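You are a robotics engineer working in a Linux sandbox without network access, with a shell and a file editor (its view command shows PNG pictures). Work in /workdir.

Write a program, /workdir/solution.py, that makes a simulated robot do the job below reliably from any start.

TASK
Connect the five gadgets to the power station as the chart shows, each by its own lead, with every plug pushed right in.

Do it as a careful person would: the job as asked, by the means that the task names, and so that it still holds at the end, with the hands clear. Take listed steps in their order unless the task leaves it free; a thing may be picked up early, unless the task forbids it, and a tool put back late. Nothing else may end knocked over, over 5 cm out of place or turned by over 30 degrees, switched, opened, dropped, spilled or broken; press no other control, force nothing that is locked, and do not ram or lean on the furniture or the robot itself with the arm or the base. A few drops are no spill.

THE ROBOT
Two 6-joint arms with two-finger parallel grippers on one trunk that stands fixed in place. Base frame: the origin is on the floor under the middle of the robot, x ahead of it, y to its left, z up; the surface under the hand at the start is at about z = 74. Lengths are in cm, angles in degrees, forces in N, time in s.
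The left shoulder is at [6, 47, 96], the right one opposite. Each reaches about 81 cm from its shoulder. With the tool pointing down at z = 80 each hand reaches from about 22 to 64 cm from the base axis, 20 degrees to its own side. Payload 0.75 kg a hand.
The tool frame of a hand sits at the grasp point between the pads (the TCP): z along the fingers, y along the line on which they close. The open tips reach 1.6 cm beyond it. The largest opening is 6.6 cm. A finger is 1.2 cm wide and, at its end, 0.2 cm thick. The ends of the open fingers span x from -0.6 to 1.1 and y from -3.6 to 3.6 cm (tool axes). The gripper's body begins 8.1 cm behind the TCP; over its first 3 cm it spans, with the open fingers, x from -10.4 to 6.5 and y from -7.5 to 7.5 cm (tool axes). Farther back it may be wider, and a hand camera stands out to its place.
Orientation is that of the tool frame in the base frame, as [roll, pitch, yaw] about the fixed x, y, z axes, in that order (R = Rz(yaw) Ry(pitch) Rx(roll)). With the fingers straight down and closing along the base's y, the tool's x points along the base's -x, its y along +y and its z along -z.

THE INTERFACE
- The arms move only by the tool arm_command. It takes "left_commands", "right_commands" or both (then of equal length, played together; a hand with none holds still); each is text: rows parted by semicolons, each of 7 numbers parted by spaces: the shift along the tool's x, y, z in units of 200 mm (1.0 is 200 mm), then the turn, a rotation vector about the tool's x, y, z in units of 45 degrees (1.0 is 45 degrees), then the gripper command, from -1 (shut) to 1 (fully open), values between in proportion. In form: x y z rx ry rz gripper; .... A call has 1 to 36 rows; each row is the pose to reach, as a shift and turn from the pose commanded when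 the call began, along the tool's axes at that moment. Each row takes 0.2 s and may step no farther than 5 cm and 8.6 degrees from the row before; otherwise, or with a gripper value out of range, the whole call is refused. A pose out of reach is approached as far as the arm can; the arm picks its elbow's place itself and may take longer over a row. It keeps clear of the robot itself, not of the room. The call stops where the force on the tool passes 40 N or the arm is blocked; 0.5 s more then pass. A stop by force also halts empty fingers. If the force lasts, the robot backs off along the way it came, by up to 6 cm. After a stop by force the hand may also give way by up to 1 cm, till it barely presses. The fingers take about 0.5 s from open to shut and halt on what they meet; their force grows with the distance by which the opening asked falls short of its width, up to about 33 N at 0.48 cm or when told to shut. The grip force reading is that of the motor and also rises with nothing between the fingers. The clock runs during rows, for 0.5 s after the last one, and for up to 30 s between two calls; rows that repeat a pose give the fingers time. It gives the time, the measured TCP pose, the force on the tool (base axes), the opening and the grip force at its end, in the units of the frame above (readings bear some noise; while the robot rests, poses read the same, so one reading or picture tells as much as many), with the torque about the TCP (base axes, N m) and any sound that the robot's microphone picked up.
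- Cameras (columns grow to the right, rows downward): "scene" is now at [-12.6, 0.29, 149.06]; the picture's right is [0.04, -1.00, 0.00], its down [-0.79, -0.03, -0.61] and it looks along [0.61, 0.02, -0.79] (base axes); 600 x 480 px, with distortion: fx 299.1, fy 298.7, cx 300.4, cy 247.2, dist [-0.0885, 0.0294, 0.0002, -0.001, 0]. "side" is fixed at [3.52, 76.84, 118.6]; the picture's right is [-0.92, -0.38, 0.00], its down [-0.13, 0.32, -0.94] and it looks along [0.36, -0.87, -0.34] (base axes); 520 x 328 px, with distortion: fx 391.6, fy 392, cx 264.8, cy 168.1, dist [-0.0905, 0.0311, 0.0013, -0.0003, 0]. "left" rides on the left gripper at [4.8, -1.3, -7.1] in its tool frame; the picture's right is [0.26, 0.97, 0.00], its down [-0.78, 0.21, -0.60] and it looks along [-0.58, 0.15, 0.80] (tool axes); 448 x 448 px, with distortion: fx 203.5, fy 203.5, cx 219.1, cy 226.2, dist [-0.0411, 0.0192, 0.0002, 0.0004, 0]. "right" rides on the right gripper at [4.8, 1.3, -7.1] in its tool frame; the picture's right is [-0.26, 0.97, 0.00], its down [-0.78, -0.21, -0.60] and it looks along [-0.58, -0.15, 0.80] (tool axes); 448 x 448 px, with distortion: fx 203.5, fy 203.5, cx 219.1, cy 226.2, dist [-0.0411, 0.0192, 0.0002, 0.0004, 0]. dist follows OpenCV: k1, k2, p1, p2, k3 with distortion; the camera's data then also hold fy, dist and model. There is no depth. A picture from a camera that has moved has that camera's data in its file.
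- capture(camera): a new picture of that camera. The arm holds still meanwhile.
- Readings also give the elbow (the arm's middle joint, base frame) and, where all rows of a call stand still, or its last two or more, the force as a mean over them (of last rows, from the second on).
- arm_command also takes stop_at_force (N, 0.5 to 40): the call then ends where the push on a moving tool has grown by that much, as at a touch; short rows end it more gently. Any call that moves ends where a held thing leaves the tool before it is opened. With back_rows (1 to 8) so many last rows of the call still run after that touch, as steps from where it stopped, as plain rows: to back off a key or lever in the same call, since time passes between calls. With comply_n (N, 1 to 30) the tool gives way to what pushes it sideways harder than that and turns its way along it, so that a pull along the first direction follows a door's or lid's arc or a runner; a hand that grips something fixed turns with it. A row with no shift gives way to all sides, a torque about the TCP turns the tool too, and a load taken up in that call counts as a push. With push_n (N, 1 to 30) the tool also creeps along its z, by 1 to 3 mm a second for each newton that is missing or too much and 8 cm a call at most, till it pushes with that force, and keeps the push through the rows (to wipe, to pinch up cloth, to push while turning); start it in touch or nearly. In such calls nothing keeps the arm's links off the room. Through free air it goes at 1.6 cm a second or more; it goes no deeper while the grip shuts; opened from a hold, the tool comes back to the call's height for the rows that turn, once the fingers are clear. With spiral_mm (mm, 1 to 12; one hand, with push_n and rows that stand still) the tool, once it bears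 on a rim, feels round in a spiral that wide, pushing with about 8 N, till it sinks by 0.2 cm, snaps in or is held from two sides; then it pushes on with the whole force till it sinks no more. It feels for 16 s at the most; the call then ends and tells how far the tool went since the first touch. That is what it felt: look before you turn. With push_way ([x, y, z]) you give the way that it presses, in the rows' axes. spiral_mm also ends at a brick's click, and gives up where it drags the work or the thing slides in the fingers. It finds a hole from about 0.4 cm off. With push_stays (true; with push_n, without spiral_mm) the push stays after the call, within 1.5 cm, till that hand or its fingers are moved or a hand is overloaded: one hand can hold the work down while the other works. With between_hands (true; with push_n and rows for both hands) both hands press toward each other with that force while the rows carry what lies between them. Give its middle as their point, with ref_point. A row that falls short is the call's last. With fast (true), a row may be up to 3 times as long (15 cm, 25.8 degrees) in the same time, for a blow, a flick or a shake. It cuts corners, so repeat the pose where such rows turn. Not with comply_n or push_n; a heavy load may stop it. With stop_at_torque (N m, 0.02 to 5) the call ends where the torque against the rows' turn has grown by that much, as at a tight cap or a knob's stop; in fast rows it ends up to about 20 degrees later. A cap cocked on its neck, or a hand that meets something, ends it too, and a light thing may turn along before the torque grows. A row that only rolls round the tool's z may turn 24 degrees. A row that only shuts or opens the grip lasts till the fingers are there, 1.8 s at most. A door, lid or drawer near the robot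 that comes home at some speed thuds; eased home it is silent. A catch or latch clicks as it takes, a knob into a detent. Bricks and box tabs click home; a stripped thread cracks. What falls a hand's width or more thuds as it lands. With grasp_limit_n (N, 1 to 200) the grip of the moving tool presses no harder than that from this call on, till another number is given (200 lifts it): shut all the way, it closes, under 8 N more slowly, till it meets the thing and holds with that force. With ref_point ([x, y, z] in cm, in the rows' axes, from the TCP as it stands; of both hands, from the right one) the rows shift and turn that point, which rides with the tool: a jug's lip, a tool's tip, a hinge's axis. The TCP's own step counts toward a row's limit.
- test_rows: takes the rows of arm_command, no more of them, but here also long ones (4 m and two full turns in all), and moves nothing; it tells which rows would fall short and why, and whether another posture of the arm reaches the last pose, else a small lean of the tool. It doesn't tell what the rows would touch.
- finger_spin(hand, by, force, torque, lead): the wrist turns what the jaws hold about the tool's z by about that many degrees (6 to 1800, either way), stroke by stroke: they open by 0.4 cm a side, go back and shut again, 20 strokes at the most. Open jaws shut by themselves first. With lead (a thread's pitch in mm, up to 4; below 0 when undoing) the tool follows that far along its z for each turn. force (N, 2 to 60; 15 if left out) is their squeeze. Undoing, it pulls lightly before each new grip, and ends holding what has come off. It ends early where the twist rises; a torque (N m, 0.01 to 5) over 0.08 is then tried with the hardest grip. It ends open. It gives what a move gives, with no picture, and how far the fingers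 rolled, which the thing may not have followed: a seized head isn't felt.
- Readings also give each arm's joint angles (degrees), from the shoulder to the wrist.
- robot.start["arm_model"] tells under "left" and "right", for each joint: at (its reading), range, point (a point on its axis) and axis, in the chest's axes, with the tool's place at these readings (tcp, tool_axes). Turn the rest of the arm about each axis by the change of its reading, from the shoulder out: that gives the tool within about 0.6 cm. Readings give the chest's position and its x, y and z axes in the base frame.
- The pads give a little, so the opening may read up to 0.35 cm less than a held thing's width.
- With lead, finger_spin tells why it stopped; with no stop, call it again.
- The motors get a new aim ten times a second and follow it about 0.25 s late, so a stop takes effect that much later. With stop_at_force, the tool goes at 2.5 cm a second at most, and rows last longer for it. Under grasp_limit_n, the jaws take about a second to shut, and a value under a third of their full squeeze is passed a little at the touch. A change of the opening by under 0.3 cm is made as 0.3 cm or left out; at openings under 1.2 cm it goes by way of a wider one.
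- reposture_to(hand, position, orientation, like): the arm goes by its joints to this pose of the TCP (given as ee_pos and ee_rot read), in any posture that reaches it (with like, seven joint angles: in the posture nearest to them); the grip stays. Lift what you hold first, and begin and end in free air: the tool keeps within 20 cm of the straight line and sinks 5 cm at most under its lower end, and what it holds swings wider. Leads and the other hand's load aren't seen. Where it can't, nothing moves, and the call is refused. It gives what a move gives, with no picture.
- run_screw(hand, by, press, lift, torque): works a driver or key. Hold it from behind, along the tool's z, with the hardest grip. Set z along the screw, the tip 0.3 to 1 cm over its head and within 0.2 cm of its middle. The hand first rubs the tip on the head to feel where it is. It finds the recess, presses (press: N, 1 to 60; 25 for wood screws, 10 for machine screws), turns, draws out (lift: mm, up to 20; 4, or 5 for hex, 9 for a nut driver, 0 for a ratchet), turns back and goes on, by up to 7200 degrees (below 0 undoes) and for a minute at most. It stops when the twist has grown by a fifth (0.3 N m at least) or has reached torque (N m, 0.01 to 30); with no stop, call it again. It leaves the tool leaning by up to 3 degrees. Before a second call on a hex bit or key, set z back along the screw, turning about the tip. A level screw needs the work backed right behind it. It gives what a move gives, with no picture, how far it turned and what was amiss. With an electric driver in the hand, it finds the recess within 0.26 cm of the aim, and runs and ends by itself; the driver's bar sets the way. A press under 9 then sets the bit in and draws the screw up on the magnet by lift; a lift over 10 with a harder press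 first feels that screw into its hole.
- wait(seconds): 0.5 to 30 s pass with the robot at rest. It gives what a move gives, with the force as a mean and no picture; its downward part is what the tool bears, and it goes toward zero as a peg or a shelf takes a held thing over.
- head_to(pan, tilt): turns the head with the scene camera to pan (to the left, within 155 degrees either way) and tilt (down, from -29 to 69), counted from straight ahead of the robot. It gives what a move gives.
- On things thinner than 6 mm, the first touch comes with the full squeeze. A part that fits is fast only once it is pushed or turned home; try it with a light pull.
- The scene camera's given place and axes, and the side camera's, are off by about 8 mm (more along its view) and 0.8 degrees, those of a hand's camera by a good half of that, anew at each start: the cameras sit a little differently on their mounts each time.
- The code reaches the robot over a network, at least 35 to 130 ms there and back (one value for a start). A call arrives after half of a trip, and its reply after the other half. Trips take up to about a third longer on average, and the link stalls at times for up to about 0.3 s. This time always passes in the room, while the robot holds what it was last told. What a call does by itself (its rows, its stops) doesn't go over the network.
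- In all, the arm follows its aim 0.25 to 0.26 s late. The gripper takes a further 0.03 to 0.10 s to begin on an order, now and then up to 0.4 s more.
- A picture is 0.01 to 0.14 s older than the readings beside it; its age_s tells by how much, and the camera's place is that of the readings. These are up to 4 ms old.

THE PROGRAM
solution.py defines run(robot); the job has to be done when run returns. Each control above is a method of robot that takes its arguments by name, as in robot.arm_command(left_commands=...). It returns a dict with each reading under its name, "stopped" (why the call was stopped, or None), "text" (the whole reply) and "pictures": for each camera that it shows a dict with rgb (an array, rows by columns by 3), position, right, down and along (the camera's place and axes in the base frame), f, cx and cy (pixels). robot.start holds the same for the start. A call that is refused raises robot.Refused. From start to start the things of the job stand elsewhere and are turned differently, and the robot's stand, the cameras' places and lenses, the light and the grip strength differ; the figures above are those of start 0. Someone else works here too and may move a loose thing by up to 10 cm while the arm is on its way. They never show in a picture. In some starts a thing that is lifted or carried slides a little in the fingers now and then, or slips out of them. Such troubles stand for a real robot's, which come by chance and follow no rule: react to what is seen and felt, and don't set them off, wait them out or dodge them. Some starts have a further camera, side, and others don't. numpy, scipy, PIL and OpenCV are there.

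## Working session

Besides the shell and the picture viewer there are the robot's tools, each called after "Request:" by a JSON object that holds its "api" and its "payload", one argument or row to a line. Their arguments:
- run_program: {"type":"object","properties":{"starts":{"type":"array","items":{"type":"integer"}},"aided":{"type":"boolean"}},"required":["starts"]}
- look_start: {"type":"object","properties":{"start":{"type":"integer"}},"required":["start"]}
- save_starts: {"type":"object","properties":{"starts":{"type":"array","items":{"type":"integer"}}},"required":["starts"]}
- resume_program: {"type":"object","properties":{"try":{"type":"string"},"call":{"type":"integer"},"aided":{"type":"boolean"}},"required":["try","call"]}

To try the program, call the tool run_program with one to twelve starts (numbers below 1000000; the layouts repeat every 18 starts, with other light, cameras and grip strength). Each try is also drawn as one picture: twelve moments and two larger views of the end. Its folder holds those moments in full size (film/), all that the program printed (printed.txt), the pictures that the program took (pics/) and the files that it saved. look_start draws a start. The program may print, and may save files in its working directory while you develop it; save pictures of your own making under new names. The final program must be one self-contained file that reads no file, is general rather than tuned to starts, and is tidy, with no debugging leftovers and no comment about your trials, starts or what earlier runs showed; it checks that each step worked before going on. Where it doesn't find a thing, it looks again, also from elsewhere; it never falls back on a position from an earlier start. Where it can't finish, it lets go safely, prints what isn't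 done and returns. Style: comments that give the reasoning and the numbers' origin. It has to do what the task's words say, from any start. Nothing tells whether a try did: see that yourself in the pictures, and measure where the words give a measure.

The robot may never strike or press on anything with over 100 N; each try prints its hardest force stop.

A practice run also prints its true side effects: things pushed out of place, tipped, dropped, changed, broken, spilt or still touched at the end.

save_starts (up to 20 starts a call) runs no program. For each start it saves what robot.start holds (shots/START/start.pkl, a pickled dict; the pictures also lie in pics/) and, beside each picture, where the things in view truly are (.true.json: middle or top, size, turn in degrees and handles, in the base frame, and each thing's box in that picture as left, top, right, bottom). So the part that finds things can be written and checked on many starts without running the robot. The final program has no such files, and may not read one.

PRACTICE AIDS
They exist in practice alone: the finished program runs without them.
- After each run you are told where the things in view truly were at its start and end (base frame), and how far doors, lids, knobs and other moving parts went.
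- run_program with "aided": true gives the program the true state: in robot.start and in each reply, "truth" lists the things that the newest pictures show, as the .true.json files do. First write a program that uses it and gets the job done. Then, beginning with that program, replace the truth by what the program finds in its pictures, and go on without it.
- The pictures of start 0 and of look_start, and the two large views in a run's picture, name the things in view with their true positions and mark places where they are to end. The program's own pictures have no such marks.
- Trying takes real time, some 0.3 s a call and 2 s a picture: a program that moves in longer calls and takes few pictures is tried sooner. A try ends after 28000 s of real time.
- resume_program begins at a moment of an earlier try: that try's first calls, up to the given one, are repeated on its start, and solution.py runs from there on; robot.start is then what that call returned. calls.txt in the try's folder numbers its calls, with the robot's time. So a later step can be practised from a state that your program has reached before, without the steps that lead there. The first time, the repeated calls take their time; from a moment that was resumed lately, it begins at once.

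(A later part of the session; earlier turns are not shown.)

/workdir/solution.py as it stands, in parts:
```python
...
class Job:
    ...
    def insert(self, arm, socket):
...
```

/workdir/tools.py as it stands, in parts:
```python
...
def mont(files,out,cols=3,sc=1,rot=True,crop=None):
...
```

View /workdir/tmp/b.png

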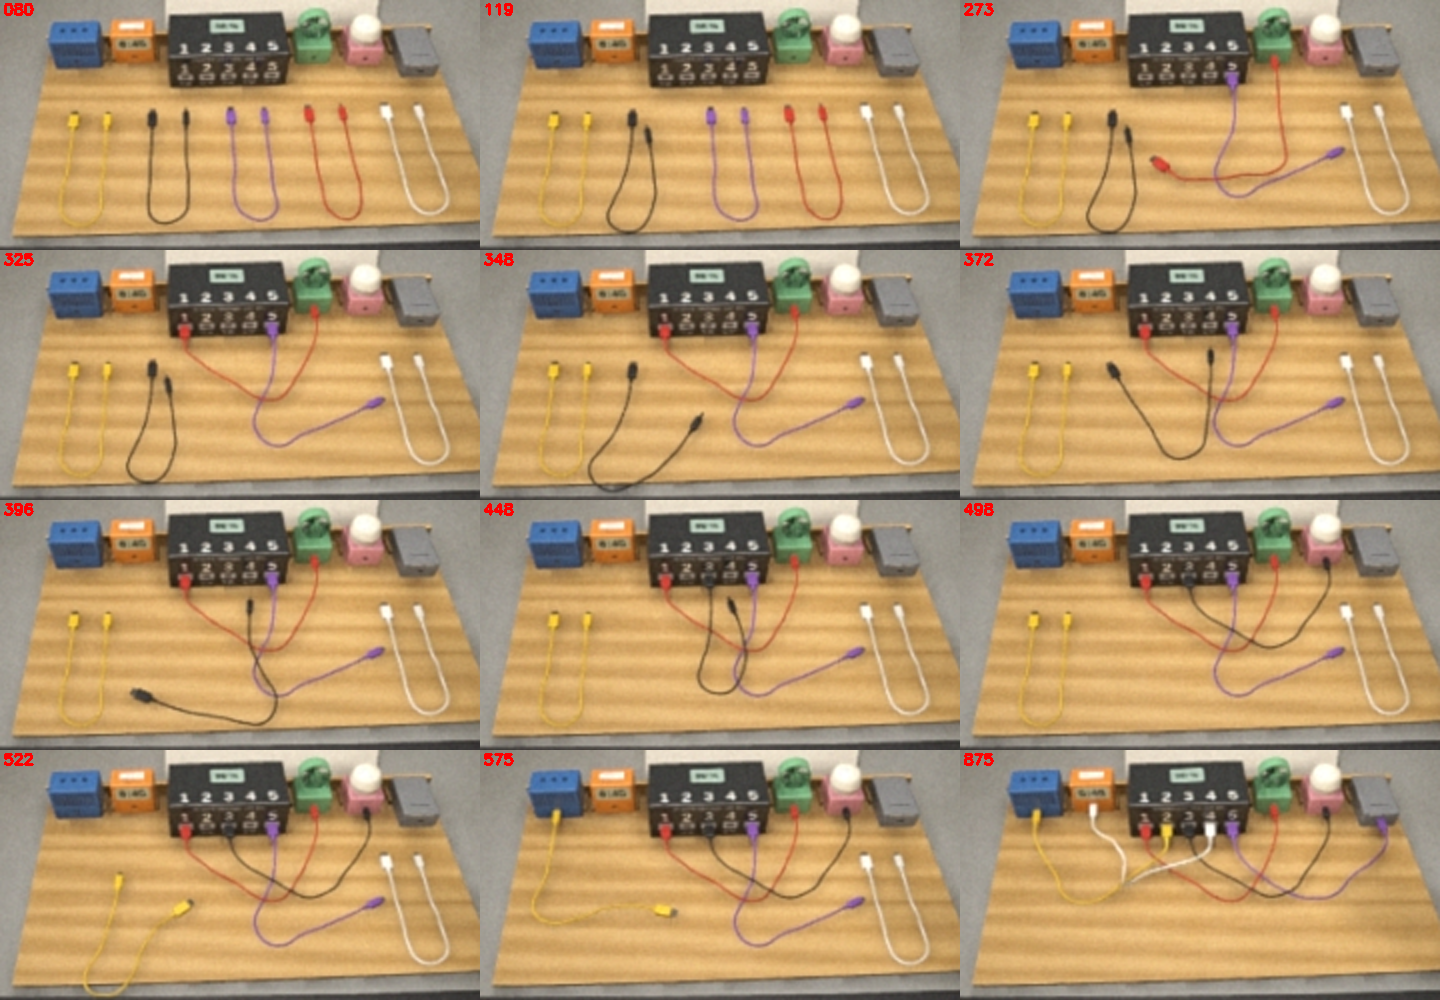

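```bash
cd /workdir && cmp solution.py tmp/final_052.py && grep -nEi "\b(trial|run[s]?\b|start [0-9]|earlier run|debug|layout|todo|test)" solution.py | cut -c1-150; awk 'length>105' solution.py | wc -l; sed -n '/def drag/,/def pick/p;/def spot(/,/def find/p' solution.py; python3 -c "
import random; random.seed(7)
print([18*random.randrange(2000,55000)+k for k in (1,4,10,11,13,17,0,2,7,9,12,5)])"
```

```text
194:    """The parts of that silhouette that run round the box's corners."""
471:# turning it helps only from 50 degrees on (all mapped with test_rows).
1965:def run(robot):
0
    def spot(self, view, plug, middle, half):
        """Looks for the plug around middle, noting its mate too if that shows."""
        self.hide_plugged(view)
        colours = Colours(view, self.kit)
        ends = [p for p in (plug, plug.mate) if p.state == 'loose']
        patches = spot_plugs(colours, ends, middle, half)
        # A plug in the open scores 0.8 or more; one that cords hide in part scores less.
        found = dict(match(ends, patches, max(0.6 - 0.07 * plug.setbacks, 0.45), 0.15))
        for end, sighting in found.items():
            if end is plug or sighting.score > 0.7:
                at_mates_place = norm((end.mate.place - sighting.pose)[:2, 3]) < 1.5
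                if at_mates_place and end.mate in ends and end.pose is not None:
                    end.mate.pose = end.pose    # each end was taken for the other
                end.pose, end.known = sighting.pose, True
        return colours if plug in found else None

    def find(self, plug):
    def drag(self, grasp, plug, cords):
        """Draws a plug 3.5 cm away from the cords at it, by its freest part."""
        arm, start = grasp.arm, level(plug.pose)

        def gain(shift):
            target = grasp.pose(start @ at(*shift), 0.6)
            possible = (norm(arm.to_shoulder(apply(target, WRIST))) < LONGEST_REACH + 1
                        and self.kit.clear_of(target, 4) and on_board(apply(start, shift), 2.5))
            return 10 * possible + np.mean(
                [clearance(cords, share * shift[:2], (1.8, plug.width / 2)) for share in (.3, .6, 1)])

        shift = max((about(Z, a) @ (3.5 * X) for a in range(0, 360, 20)), key=gain)
        free, along = max((clearance(cords, (x, 0), plug.finger_room), x) for x in (-2, -0.8, 0.5))
        if free > -0.2:
            self.straddle(grasp, plug, along)
            arm.set_opening(0, grasp_limit_n=12)
            arm.shift(by(*start[:3, :3] @ shift + 0.4 * Z), pace=1)
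            arm.set_opening(plug.width + 2 * FINGER_PLAY, grasp_limit_n=200)
        else:       # any grip would take the cord along, so the fingertips press on the plug's top
            along = max((0, -0.5, 0.5), key=lambda x: clearance(cords, (x, 0), (0.6, 0.45)))
            top = 2 * plug.pose[2, 3]
            arm.move(grasp.pose(start, top + 2.5, along), opening=0.5)
            for over in (1.5, 0.9, 0.4):
                arm.nudge(grasp.pose(start, top + over, along))
            arm.touch_down(top)
            arm.shift(by(*start[:3, :3] @ shift), pace=0.7)
        plug.pose = start @ at(*shift) @ inv(start) @ plug.pose

    def pick(self, grasp, plug):
[417997, 213952, 501760, 803873, 92965, 121463, 668142, 147026, 467377, 723483, 104430, 634595]
```

Request:
{"api": "run_program", "payload": {
  "starts": [417997,213952,501760,803873,92965,121463,668142,147026,467377,723483,104430,634595]
}}

```text
start 417997: the program ran to its end; ended at 1269 s after 885 calls; force stops 9, the hardest at 40 N; side effects: none; picture: runs/053_start417997/film.png
truly, at the start (base frame, cm): red charging lead middle [33.8, -9.2, 75.1]; red wide plug middle [45.2, -6.4, 75.3], turned -90.0 degrees; red small plug middle [45.2, -12.2, 75.5], turned -90.0 degrees; yellow charging lead middle [34.0, 31.2, 75.1]; yellow wide plug middle [45.5, 34.1, 75.3], turned -90.0 degrees; yellow small plug middle [45.3, 28.3, 75.3], turned -90.0 degrees; black charging lead middle [34.0, 17.8, 75.1]; black wide plug middle [45.4, 20.6, 75.3], turned -90.0 degrees; black small plug middle [45.4, 14.8, 75.5], turned -90.0 degrees; white charging lead middle [33.7, -22.7, 75.1]; white wide plug middle [45.1, -19.9, 75.3], turned -90.0 degrees; white small plug middle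 [45.0, -25.7, 75.3], turned -90.0 degrees; purple charging lead middle [33.9, 4.2, 75.1]; purple wide plug middle [45.3, 7.1, 75.3], turned -90.0 degrees; purple small plug middle [45.1, 1.3, 75.3], turned -90.0 degrees; charging board middle [44.4, 4.2, 76.0], turned -90.0 degrees
truly, at the end (base frame, cm): red charging lead middle [44.2, 1.9, 76.2]; red wide plug middle [51.3, 14.9, 78.1], turned -89.0 degrees; red small plug middle [56.1, -8.9, 77.1], turned -92.0 degrees; yellow charging lead middle [46.8, 23.7, 76.4]; yellow wide plug middle [51.3, 11.1, 78.1], turned -93.0 degrees; yellow small plug middle [56.8, 34.6, 77.1], turned -89.0 degrees; black charging lead middle [44.0, -6.3, 76.3]; black wide plug middle [51.2, 7.1, 78.1], turned -86.0 degrees; black small plug middle [55.5, -18.3, 77.1], turned -92.0 degrees; white charging lead middle [46.2, 15.4, 77.6]; white wide plug middle [51.2, 3.5, 78.1], turned -91.0 degrees; white small plug middle [57.7, 24.2, 77.1], turned -91.0 degrees; purple charging lead middle [43.0, -13.7, 75.9]; purple wide plug middle [51.2, -0.3, 78.1], turned -90.0 degrees; purple small plug middle [51.9, -27.8, 77.1], turned -91.0 degrees; battery pack middle [58.3, -27.9, 76.9], turned -90.0 degrees
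Setback: the white wide plug seems to have slid in the fingers.
All five gadgets are connected.

start 213952: the program ran to its end; ended at 1116 s after 737 calls; force stops 3, the hardest at 40 N; side effects: none; picture: runs/053_start213952/film.png
truly, at the start (base frame, cm): red charging lead middle [32.2, -15.5, 75.1]; red wide plug middle [43.6, -12.6, 75.3], turned -90.0 degrees; red small plug middle [43.6, -18.4, 75.5], turned -90.0 degrees; yellow charging lead middle [32.2, 25.0, 75.1]; yellow wide plug middle [43.6, 27.9, 75.3], turned -90.0 degrees; yellow small plug middle [43.5, 22.1, 75.3], turned -90.0 degrees; black charging lead middle [32.2, 11.5, 75.1]; black wide plug middle [43.6, 14.4, 75.3], turned -90.0 degrees; black small plug middle [43.6, 8.6, 75.5], turned -90.0 degrees; white charging lead middle [32.2, -29.0, 75.1]; white wide plug middle [43.6, -26.1, 75.3], turned -90.0 degrees; white small plug middle [43.5, -31.9, 75.3], turned -90.0 degrees; purple charging lead middle [32.2, -2.0, 75.1]; purple wide plug middle [43.6, 0.9, 75.3], turned -90.0 degrees; purple small plug middle [43.5, -4.9, 75.3], turned -90.0 degrees; charging board middle [42.7, -2.0, 76.0], turned -90.0 degrees
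truly, at the end (base frame, cm): red charging lead middle [42.5, -4.6, 76.2]; red wide plug middle [49.4, 8.5, 78.1], turned -90.0 degrees; red small plug middle [54.5, -15.0, 77.1], turned -91.0 degrees; yellow charging lead middle [44.9, 17.4, 76.4]; yellow wide plug middle [49.3, 4.8, 78.1], turned -92.0 degrees; yellow small plug middle [54.9, 28.5, 77.1], turned -89.0 degrees; black charging lead middle [42.4, -12.6, 76.4]; black wide plug middle [49.4, 0.9, 78.1], turned -89.0 degrees; black small plug middle [53.9, -24.5, 77.1], turned -91.0 degrees; white charging lead middle [45.3, 10.0, 77.8]; white wide plug middle [49.3, -2.8, 78.1], turned -94.0 degrees; white small plug middle [55.9, 18.0, 77.1], turned -90.0 degrees; purple charging lead middle [41.2, -20.1, 76.0]; purple wide plug middle [49.5, -6.7, 78.1], turned -90.0 degrees; purple small plug middle [50.4, -34.0, 77.1], turned -90.0 degrees; battery pack middle [56.8, -34.0, 76.9], turned -90.0 degrees
All five gadgets are connected.

start 501760: the program ran to its end; ended at 1237 s after 823 calls; force stops 1, the hardest at 40 N; side effects: none; picture: runs/053_start501760/film.png
truly, at the start (base frame, cm): red charging lead middle [28.5, -14.0, 75.1]; red wide plug middle [39.9, -10.9, 75.3], turned -89.0 degrees; red small plug middle [40.0, -16.7, 75.5], turned -89.0 degrees; yellow charging lead middle [27.9, 26.5, 75.1]; yellow wide plug middle [39.2, 29.6, 75.3], turned -89.0 degrees; yellow small plug middle [39.2, 23.8, 75.3], turned -89.0 degrees; black charging lead middle [28.1, 13.0, 75.1]; black wide plug middle [39.4, 16.1, 75.3], turned -89.0 degrees; black small plug middle [39.6, 10.3, 75.5], turned -89.0 degrees; white charging lead middle [28.8, -27.5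, 75.1]; white wide plug middle [40.1, -24.4, 75.3], turned -89.0 degrees; white small plug middle [40.1, -30.2, 75.3], turned -89.0 degrees; purple charging lead middle [28.3, -0.5, 75.1]; purple wide plug middle [39.7, 2.6, 75.3], turned -89.0 degrees; purple small plug middle [39.6, -3.2, 75.3], turned -89.0 degrees; charging board middle [38.8, -0.3, 76.0], turned -89.0 degrees
truly, at the end (base frame, cm): red charging lead middle [38.7, -2.9, 76.2]; red wide plug middle [45.5, 10.3, 78.1], turned -88.0 degrees; red small plug middle [50.9, -13.1, 77.1], turned -90.0 degrees; yellow charging lead middle [40.8, 19.2, 76.3]; yellow wide plug middle [45.5, 6.6, 78.1], turned -91.0 degrees; yellow small plug middle [50.5, 30.4, 77.1], turned -88.0 degrees; black charging lead middle [38.7, -10.9, 76.4]; black wide plug middle [45.6, 2.7, 78.1], turned -86.0 degrees; black small plug middle [50.4, -22.6, 77.1], turned -91.0 degrees; white charging lead middle [41.3, 11.5, 77.6]; white wide plug middle [45.6, -0.9, 78.1], turned -93.0 degrees; white small plug middle [51.7, 19.9, 77.1], turned -89.0 degrees; purple charging lead middle [37.7, -18.5, 76.0]; purple wide plug middle [45.7, -4.9, 78.1], turned -89.0 degrees; purple small plug middle [47.1, -32.2, 77.1], turned -89.0 degrees; battery pack middle [53.5, -32.1, 76.9], turned -89.0 degrees
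Setback: a cord lay against the black small plug.
Setback: a cord lay against the black small plug.
All five gadgets are connected.

start 803873: the program ran to its end; ended at 1060 s after 718 calls; force stops 2, the hardest at 40 N; side effects: none; picture: runs/053_start803873/film.png
truly, at the start (base frame, cm): red charging lead middle [27.2, -20.5, 75.1]; red wide plug middle [38.6, -17.6, 75.3], turned -90.0 degrees; red small plug middle [38.6, -23.4, 75.5], turned -90.0 degrees; yellow charging lead middle [27.2, 20.0, 75.1]; yellow wide plug middle [38.6, 22.9, 75.3], turned -90.0 degrees; yellow small plug middle [38.5, 17.1, 75.3], turned -90.0 degrees; black charging lead middle [27.2, 6.5, 75.1]; black wide plug middle [38.6, 9.4, 75.3], turned -90.0 degrees; black small plug middle [38.6, 3.6, 75.5], turned -90.0 degrees; white charging lead middle [27.2, -34.0, 75.1]; white wide plug middle [38.6, -31.1, 75.3], turned -90.0 degrees; white small plug middle [38.5, -36.9, 75.3], turned -90.0 degrees; purple charging lead middle [27.2, -7.0, 75.1]; purple wide plug middle [38.6, -4.1, 75.3], turned -90.0 degrees; purple small plug middle [38.5, -9.9, 75.3], turned -90.0 degrees; charging board middle [37.7, -7.0, 76.0], turned -90.0 degrees
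truly, at the end (base frame, cm): red charging lead middle [37.5, -9.5, 76.2]; red wide plug middle [44.5, 3.6, 78.1], turned -87.0 degrees; red small plug middle [49.5, -19.9, 77.1], turned -91.0 degrees; yellow charging lead middle [40.0, 12.4, 76.4]; yellow wide plug middle [44.5, -0.1, 78.1], turned -91.0 degrees; yellow small plug middle [49.9, 23.5, 77.1], turned -89.0 degrees; black charging lead middle [37.4, -17.4, 76.3]; black wide plug middle [44.5, -4.0, 78.1], turned -89.0 degrees; black small plug middle [48.9, -29.4, 77.1], turned -91.0 degrees; white charging lead middle [40.3, 4.9, 77.7]; white wide plug middle [44.5, -7.7, 78.1], turned -93.0 degrees; white small plug middle [50.9, 13.0, 77.1], turned -90.0 degrees; purple charging lead middle [36.2, -25.0, 76.0]; purple wide plug middle [44.5, -11.6, 78.1], turned -90.0 degrees; purple small plug middle [45.4, -38.9, 77.1], turned -91.0 degrees; battery pack middle [51.8, -39.0, 76.9], turned -90.0 degrees
All five gadgets are connected.

start 92965: the program ran to its end; ended at 1085 s after 745 calls; force stops 1, the hardest at 40 N; side effects: none; picture: runs/053_start92965/film.png
truly, at the start (base frame, cm): red charging lead middle [32.2, -10.5, 75.1]; red wide plug middle [43.6, -7.6, 75.3], turned -90.0 degrees; red small plug middle [43.6, -13.4, 75.5], turned -90.0 degrees; yellow charging lead middle [32.2, 30.0, 75.1]; yellow wide plug middle [43.6, 32.9, 75.3], turned -90.0 degrees; yellow small plug middle [43.5, 27.1, 75.3], turned -90.0 degrees; black charging lead middle [32.2, 16.5, 75.1]; black wide plug middle [43.6, 19.4, 75.3], turned -90.0 degrees; black small plug middle [43.6, 13.6, 75.5], turned -90.0 degrees; white charging lead middle [32.2, -24.0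, 75.1]; white wide plug middle [43.6, -21.1, 75.3], turned -90.0 degrees; white small plug middle [43.5, -26.9, 75.3], turned -90.0 degrees; purple charging lead middle [32.2, 3.0, 75.1]; purple wide plug middle [43.6, 5.9, 75.3], turned -90.0 degrees; purple small plug middle [43.5, 0.1, 75.3], turned -90.0 degrees; travel speaker middle [58.8, 33.5, 78.6], turned -90.0 degrees
truly, at the end (base frame, cm): red charging lead middle [42.5, 0.5, 76.2]; red wide plug middle [49.5, 13.6, 78.1], turned -90.0 degrees; red small plug middle [54.3, -10.0, 77.1], turned -91.0 degrees; yellow charging lead middle [45.0, 22.5, 76.4]; yellow wide plug middle [49.5, 9.9, 78.1], turned -93.0 degrees; yellow small plug middle [54.9, 33.5, 77.1], turned -89.0 degrees; black charging lead middle [42.4, -7.5, 76.4]; black wide plug middle [49.5, 6.0, 78.1], turned -88.0 degrees; black small plug middle [53.9, -19.5, 77.1], turned -91.0 degrees; white charging lead middle [45.4, 14.9, 77.8]; white wide plug middle [49.5, 2.3, 78.1], turned -90.0 degrees; white small plug middle [55.9, 23.1, 77.1], turned -90.0 degrees; purple charging lead middle [41.2, -15.1, 75.9]; purple wide plug middle [49.5, -1.6, 78.0], turned -88.0 degrees; purple small plug middle [50.4, -29.0, 77.1], turned -90.0 degrees; travel speaker middle [59.1, 33.5, 78.6], turned -90.0 degrees
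All five gadgets are connected.

start 121463: the program ran to its end; ended at 1139 s after 780 calls; force stops 4, the hardest at 40 N; side effects: none; picture: runs/053_start121463/film.png
truly, at the start (base frame, cm): red charging lead middle [32.2, -15.5, 75.1]; red wide plug middle [43.6, -12.6, 75.3], turned -90.0 degrees; red small plug middle [43.6, -18.4, 75.5], turned -90.0 degrees; yellow charging lead middle [32.2, 25.0, 75.1]; yellow wide plug middle [43.6, 27.9, 75.3], turned -90.0 degrees; yellow small plug middle [43.5, 22.1, 75.3], turned -90.0 degrees; black charging lead middle [32.2, 11.5, 75.1]; black wide plug middle [43.6, 14.4, 75.3], turned -90.0 degrees; black small plug middle [43.6, 8.6, 75.5], turned -90.0 degrees; white charging lead middle [32.2, -29.0, 75.1]; white wide plug middle [43.6, -26.1, 75.3], turned -90.0 degrees; white small plug middle [43.5, -31.9, 75.3], turned -90.0 degrees; purple charging lead middle [32.2, -2.0, 75.1]; purple wide plug middle [43.6, 0.9, 75.3], turned -90.0 degrees; purple small plug middle [43.5, -4.9, 75.3], turned -90.0 degrees; charging board middle [42.7, -2.0, 76.0], turned -90.0 degrees
truly, at the end (base frame, cm): red charging lead middle [42.6, -4.5, 76.2]; red wide plug middle [49.5, 8.6, 78.1], turned -90.0 degrees; red small plug middle [54.5, -15.0, 77.1], turned -91.0 degrees; yellow charging lead middle [45.0, 17.5, 76.4]; yellow wide plug middle [49.5, 4.9, 78.1], turned -91.0 degrees; yellow small plug middle [54.9, 28.5, 77.1], turned -89.0 degrees; black charging lead middle [42.5, -12.5, 76.3]; black wide plug middle [49.5, 1.0, 78.0], turned -90.0 degrees; black small plug middle [54.0, -24.4, 77.1], turned -91.0 degrees; white charging lead middle [45.6, 10.3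, 77.8]; white wide plug middle [49.5, -2.7, 78.1], turned -92.0 degrees; white small plug middle [55.8, 18.0, 77.1], turned -88.0 degrees; purple charging lead middle [41.2, -20.2, 75.9]; purple wide plug middle [49.5, -6.7, 78.0], turned -86.0 degrees; purple small plug middle [50.4, -34.0, 77.1], turned -91.0 degrees; battery pack middle [56.9, -34.0, 76.9], turned -90.0 degrees
All five gadgets are connected.

start 668142: the program ran to its end; ended at 1083 s after 760 calls; force stops 1, the hardest at 40 N; side effects: none; picture: runs/053_start668142/film.png
truly, at the start (base frame, cm): red charging lead middle [27.2, -15.5, 75.1]; red wide plug middle [38.6, -12.6, 75.3], turned -90.0 degrees; red small plug middle [38.6, -18.4, 75.5], turned -90.0 degrees; yellow charging lead middle [27.2, 25.0, 75.1]; yellow wide plug middle [38.6, 27.9, 75.3], turned -90.0 degrees; yellow small plug middle [38.5, 22.1, 75.3], turned -90.0 degrees; black charging lead middle [27.2, 11.5, 75.1]; black wide plug middle [38.6, 14.4, 75.3], turned -90.0 degrees; black small plug middle [38.6, 8.6, 75.5], turned -90.0 degrees; white charging lead middle [27.2, -29.0, 75.1]; white wide plug middle [38.6, -26.1, 75.3], turned -90.0 degrees; white small plug middle [38.5, -31.9, 75.3], turned -90.0 degrees; purple charging lead middle [27.2, -2.0, 75.1]; purple wide plug middle [38.6, 0.9, 75.3], turned -90.0 degrees; purple small plug middle [38.5, -4.9, 75.3], turned -90.0 degrees; charging board middle [37.7, -2.0, 76.0], turned -90.0 degrees
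truly, at the end (base frame, cm): red charging lead middle [37.4, -4.3, 76.2]; red wide plug middle [44.5, 8.7, 78.1], turned -89.0 degrees; red small plug middle [49.5, -14.9, 77.1], turned -91.0 degrees; yellow charging lead middle [40.0, 17.4, 76.4]; yellow wide plug middle [44.5, 4.9, 78.1], turned -91.0 degrees; yellow small plug middle [49.9, 28.5, 77.1], turned -89.0 degrees; black charging lead middle [37.4, -12.5, 76.3]; black wide plug middle [44.5, 1.1, 78.1], turned -88.0 degrees; black small plug middle [48.9, -24.5, 77.1], turned -91.0 degrees; white charging lead middle [39.9, 9.7, 77.7]; white wide plug middle [44.4, -2.6, 78.1], turned -92.0 degrees; white small plug middle [50.9, 18.1, 77.1], turned -90.0 degrees; purple charging lead middle [36.2, -20.0, 75.9]; purple wide plug middle [44.5, -6.6, 78.1], turned -89.0 degrees; purple small plug middle [45.4, -34.0, 77.1], turned -91.0 degrees; battery pack middle [51.9, -34.0, 76.9], turned -90.0 degrees
All five gadgets are connected.

start 147026: the program ran to its end; ended at 1125 s after 757 calls; force stops 2, the hardest at 40 N; side effects: none; picture: runs/053_start147026/film.png
truly, at the start (base frame, cm): red charging lead middle [27.2, -20.5, 75.1]; red wide plug middle [38.6, -17.6, 75.3], turned -90.0 degrees; red small plug middle [38.6, -23.4, 75.5], turned -90.0 degrees; yellow charging lead middle [27.2, 20.0, 75.1]; yellow wide plug middle [38.6, 22.9, 75.3], turned -90.0 degrees; yellow small plug middle [38.5, 17.1, 75.3], turned -90.0 degrees; black charging lead middle [27.2, 6.5, 75.1]; black wide plug middle [38.6, 9.4, 75.3], turned -90.0 degrees; black small plug middle [38.6, 3.6, 75.5], turned -90.0 degrees; white charging lead middle [27.2, -34.0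, 75.1]; white wide plug middle [38.6, -31.1, 75.3], turned -90.0 degrees; white small plug middle [38.5, -36.9, 75.3], turned -90.0 degrees; purple charging lead middle [27.2, -7.0, 75.1]; purple wide plug middle [38.6, -4.1, 75.3], turned -90.0 degrees; purple small plug middle [38.5, -9.9, 75.3], turned -90.0 degrees; power station middle [51.1, -4.0, 79.1], turned -90.0 degrees
truly, at the end (base frame, cm): red charging lead middle [37.5, -9.4, 76.2]; red wide plug middle [44.5, 3.6, 78.1], turned -89.0 degrees; red small plug middle [49.6, -19.9, 77.1], turned -91.0 degrees; yellow charging lead middle [40.1, 12.3, 76.4]; yellow wide plug middle [44.6, -0.2, 78.1], turned -90.0 degrees; yellow small plug middle [49.9, 23.5, 77.1], turned -89.0 degrees; black charging lead middle [37.4, -17.4, 76.4]; black wide plug middle [44.5, -4.0, 78.1], turned -89.0 degrees; black small plug middle [49.0, -29.4, 77.1], turned -91.0 degrees; white charging lead middle [40.3, 4.8, 77.7]; white wide plug middle [44.5, -7.8, 78.1], turned -91.0 degrees; white small plug middle [50.9, 12.9, 77.1], turned -90.0 degrees; purple charging lead middle [36.3, -25.0, 76.0]; purple wide plug middle [44.6, -11.6, 78.1], turned -90.0 degrees; purple small plug middle [45.4, -38.9, 77.1], turned -90.0 degrees; battery pack middle [51.9, -39.0, 76.9], turned -90.0 degrees
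All five gadgets are connected.

start 467377: the program ran to its end; ended at 1134 s after 765 calls; force stops 0; side effects: none; picture: runs/053_start467377/film.png
truly, at the start (base frame, cm): red charging lead middle [27.9, -9.9, 75.1]; red wide plug middle [39.3, -7.1, 75.3], turned -90.0 degrees; red small plug middle [39.3, -12.8, 75.5], turned -90.0 degrees; yellow charging lead middle [28.2, 30.6, 75.1]; yellow wide plug middle [39.6, 33.4, 75.3], turned -90.0 degrees; yellow small plug middle [39.4, 27.7, 75.3], turned -90.0 degrees; black charging lead middle [28.1, 17.1, 75.1]; black wide plug middle [39.5, 19.9, 75.3], turned -90.0 degrees; black small plug middle [39.5, 14.2, 75.5], turned -90.0 degrees; white charging lead middle [27.8, -23.4, 75.1]; white wide plug middle [39.2, -20.6, 75.3], turned -90.0 degrees; white small plug middle [39.1, -26.3, 75.3], turned -90.0 degrees; purple charging lead middle [28.0, 3.6, 75.1]; purple wide plug middle [39.4, 6.4, 75.3], turned -90.0 degrees; purple small plug middle [39.2, 0.7, 75.3], turned -90.0 degrees; charging board middle [38.5, 3.6, 76.0], turned -90.0 degrees
truly, at the end (base frame, cm): red charging lead middle [38.3, 1.2, 76.2]; red wide plug middle [45.4, 14.1, 78.1], turned -89.0 degrees; red small plug middle [50.3, -9.4, 77.1], turned -92.0 degrees; yellow charging lead middle [41.0, 22.9, 76.4]; yellow wide plug middle [45.4, 10.3, 78.1], turned -91.0 degrees; yellow small plug middle [50.9, 33.9, 77.1], turned -89.0 degrees; black charging lead middle [38.2, -6.9, 76.3]; black wide plug middle [45.4, 6.5, 78.0], turned -90.0 degrees; black small plug middle [49.6, -19.0, 77.1], turned -92.0 degrees; white charging lead middle [41.0, 15.2, 77.7]; white wide plug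 middle [45.4, 2.7, 78.1], turned -91.0 degrees; white small plug middle [51.9, 23.5, 77.1], turned -90.0 degrees; purple charging lead middle [36.9, -14.5, 76.0]; purple wide plug middle [45.3, -1.1, 78.1], turned -90.0 degrees; purple small plug middle [46.0, -28.5, 77.1], turned -91.0 degrees; travel speaker middle [55.1, 33.9, 78.6], turned -90.0 degrees
All five gadgets are connected.

start 723483: the program ran to its end; ended at 1185 s after 799 calls; force stops 3, the hardest at 40 N; side effects: none; picture: runs/053_start723483/film.png
truly, at the start (base frame, cm): red charging lead middle [28.8, -19.1, 75.1]; red wide plug middle [40.2, -16.2, 75.3], turned -90.0 degrees; red small plug middle [40.2, -22.0, 75.5], turned -90.0 degrees; yellow charging lead middle [29.0, 21.4, 75.1]; yellow wide plug middle [40.4, 24.3, 75.3], turned -90.0 degrees; yellow small plug middle [40.2, 18.5, 75.3], turned -90.0 degrees; black charging lead middle [28.9, 7.9, 75.1]; black wide plug middle [40.3, 10.8, 75.3], turned -90.0 degrees; black small plug middle [40.3, 5.0, 75.5], turned -90.0 degrees; white charging lead middle [28.7, -32.6, 75.1]; white wide plug middle [40.2, -29.7, 75.3], turned -90.0 degrees; white small plug middle [40.0, -35.5, 75.3], turned -90.0 degrees; purple charging lead middle [28.9, -5.6, 75.1]; purple wide plug middle [40.3, -2.7, 75.3], turned -90.0 degrees; purple small plug middle [40.1, -8.5, 75.3], turned -90.0 degrees; charging board middle [39.4, -5.6, 76.0], turned -90.0 degrees
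truly, at the end (base frame, cm): red charging lead middle [39.2, -8.3, 76.1]; red wide plug middle [46.2, 4.8, 78.0], turned -90.0 degrees; red small plug middle [51.1, -18.7, 77.1], turned -92.0 degrees; yellow charging lead middle [41.9, 13.7, 76.4]; yellow wide plug middle [46.2, 1.1, 78.1], turned -91.0 degrees; yellow small plug middle [51.7, 24.8, 77.1], turned -89.0 degrees; black charging lead middle [39.1, -16.2, 76.4]; black wide plug middle [46.2, -2.8, 78.1], turned -90.0 degrees; black small plug middle [50.5, -28.2, 77.1], turned -91.0 degrees; white charging lead middle [42.1, 5.9, 77.7]; white wide plug middle [46.2, -6.6, 78.1], turned -90.0 degrees; white small plug middle [52.7, 14.3, 77.1], turned -89.0 degrees; purple charging lead middle [37.8, -23.8, 76.0]; purple wide plug middle [46.2, -10.4, 78.1], turned -90.0 degrees; purple small plug middle [47.0, -37.7, 77.1], turned -91.0 degrees; battery pack middle [53.4, -37.7, 76.9], turned -90.0 degrees
All five gadgets are connected.

start 104430: the program ran to its end; ended at 1230 s after 836 calls; force stops 8, the hardest at 40 N; side effects: none; picture: runs/053_start104430/film.png
truly, at the start (base frame, cm): red charging lead middle [33.8, -21.1, 75.1]; red wide plug middle [45.2, -18.0, 75.3], turned -89.0 degrees; red small plug middle [45.3, -23.8, 75.5], turned -89.0 degrees; yellow charging lead middle [33.0, 19.3, 75.1]; yellow wide plug middle [44.3, 22.5, 75.3], turned -89.0 degrees; yellow small plug middle [44.3, 16.7, 75.3], turned -89.0 degrees; black charging lead middle [33.3, 5.9, 75.1]; black wide plug middle [44.6, 9.0, 75.3], turned -89.0 degrees; black small plug middle [44.7, 3.2, 75.5], turned -89.0 degrees; white charging lead middle [34.1, -34.6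, 75.1]; white wide plug middle [45.4, -31.5, 75.3], turned -89.0 degrees; white small plug middle [45.4, -37.3, 75.3], turned -89.0 degrees; purple charging lead middle [33.5, -7.6, 75.1]; purple wide plug middle [44.9, -4.5, 75.3], turned -89.0 degrees; purple small plug middle [44.9, -10.3, 75.3], turned -89.0 degrees; charging board middle [44.0, -7.4, 76.0], turned -89.0 degrees
truly, at the end (base frame, cm): red charging lead middle [44.0, -10.2, 76.2]; red wide plug middle [50.6, 3.2, 78.1], turned -88.0 degrees; red small plug middle [56.1, -20.2, 77.1], turned -90.0 degrees; yellow charging lead middle [45.1, 12.2, 77.3]; yellow wide plug middle [50.7, -0.5, 78.1], turned -91.0 degrees; yellow small plug middle [55.6, 23.3, 77.1], turned -88.0 degrees; black charging lead middle [44.0, -17.9, 76.3]; black wide plug middle [50.8, -4.4, 78.1], turned -88.0 degrees; black small plug middle [55.7, -29.6, 77.1], turned -90.0 degrees; white charging lead middle [46.6, 4.5, 77.8]; white wide plug middle [50.9, -8.2, 78.1], turned -89.0 degrees; white small plug middle [56.9, 12.9, 77.1], turned -89.0 degrees; purple charging lead middle [42.9, -25.5, 76.0]; purple wide plug middle [51.0, -12.0, 78.1], turned -89.0 degrees; purple small plug middle [52.4, -39.2, 77.1], turned -90.0 degrees; battery pack middle [58.9, -39.1, 76.9], turned -89.0 degrees
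Setback: the yellow wide plug seems to have slid in the fingers.
All five gadgets are connected.

start 634595: the program ran to its end; ended at 1196 s after 782 calls; force stops 2, the hardest at 40 N; side effects: none; picture: runs/053_start634595/film.png
truly, at the start (base frame, cm): red charging lead middle [33.4, -18.8, 75.1]; red wide plug middle [44.8, -16.1, 75.3], turned -91.0 degrees; red small plug middle [44.8, -21.9, 75.5], turned -91.0 degrees; yellow charging lead middle [33.9, 21.7, 75.1]; yellow wide plug middle [45.3, 24.4, 75.3], turned -91.0 degrees; yellow small plug middle [45.1, 18.6, 75.3], turned -91.0 degrees; black charging lead middle [33.7, 8.2, 75.1]; black wide plug middle [45.2, 10.9, 75.3], turned -91.0 degrees; black small plug middle [45.1, 5.1, 75.5], turned -91.0 degrees; white charging lead middle [33.2, -32.3, 75.1]; white wide plug middle [44.6, -29.6, 75.3], turned -91.0 degrees; white small plug middle [44.4, -35.4, 75.3], turned -91.0 degrees; purple charging lead middle [33.5, -5.3, 75.1]; purple wide plug middle [45.0, -2.6, 75.3], turned -91.0 degrees; purple small plug middle [44.8, -8.4, 75.3], turned -91.0 degrees; charging board middle [44.1, -5.5, 76.0], turned -91.0 degrees
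truly, at the end (base frame, cm): red charging lead middle [43.9, -8.2, 76.2]; red wide plug middle [51.1, 4.9, 78.0], turned -91.0 degrees; red small plug middle [55.7, -18.6, 77.1], turned -92.0 degrees; yellow charging lead middle [46.7, 14.0, 76.4]; yellow wide plug middle [50.9, 1.2, 78.1], turned -93.0 degrees; yellow small plug middle [56.6, 24.9, 77.1], turned -89.0 degrees; black charging lead middle [43.7, -16.0, 76.3]; black wide plug middle [51.0, -2.7, 78.1], turned -90.0 degrees; black small plug middle [55.0, -28.1, 77.1], turned -92.0 degrees; white charging lead middle [47.0, 6.4, 77.8]; white wide plug middle [50.9, -6.5, 78.1], turned -91.0 degrees; white small plug middle [57.4, 14.3, 77.1], turned -88.0 degrees; purple charging lead middle [42.4, -23.6, 76.0]; purple wide plug middle [50.8, -10.3, 78.1], turned -89.0 degrees; purple small plug middle [51.3, -37.7, 77.1], turned -91.0 degrees; battery pack middle [57.8, -37.7, 76.9], turned -90.0 degrees
All five gadgets are connected.
```

```bash
cd /workdir && cat > tmp/x3.py <<'E'
import sys,glob,cv2,numpy as np
sys.path.insert(0,'/workdir'); from tools import mont
ims=[]
for run in ('053_start92965','053_start213952'):
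    fs=sorted([f for f in glob.glob(f'runs/{run}/pics/*.png') if f.endswith(('left.png','right.png'))],key=lambda f:int(f.split('/')[-1].split('_')[0]))[-10:]
    print([f.split('/')[-1] for f in fs])
    for k in ((0,1,2,5) if '92965' in run else (1,2,4,6)):
        im=cv2.imread(fs[k])[::-1,::-1][110:290,130:330]; im=cv2.resize((255*(im/255.)**0.7).astype(np.uint8),None,fx=1.8,fy=1.8,interpolation=cv2.INTER_CUBIC)
        cv2.putText(im,run[9:]+' '+fs[k].split('/')[-1],(3,14),0,0.45,(0,255,0),1); ims.append(im)
mont(ims,'tmp/b.png',4,1,rot=False)
E
./py tmp/x3.py; cmp solution.py tmp/final_052.py && echo same
```

```text
['770_right.png', '773_left.png', '775_left.png', '777_left.png', '779_left.png', '782_right.png', '785_left.png', '787_left.png', '791_right.png', '793_right.png']
['763_left.png', '766_right.png', '769_left.png', '771_left.png', '773_left.png', '776_right.png', '778_right.png', '781_left.png', '784_right.png', '787_right.png']
same
```

View /workdir/tmp/b.png

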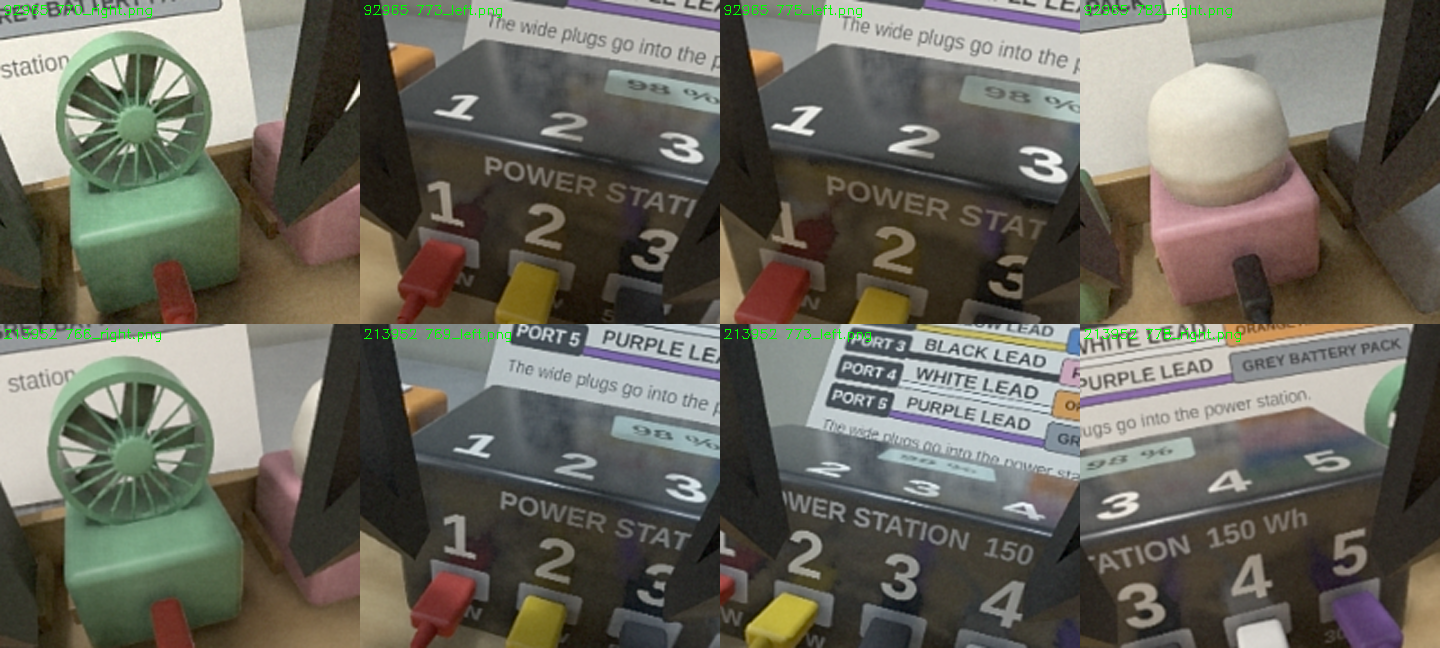

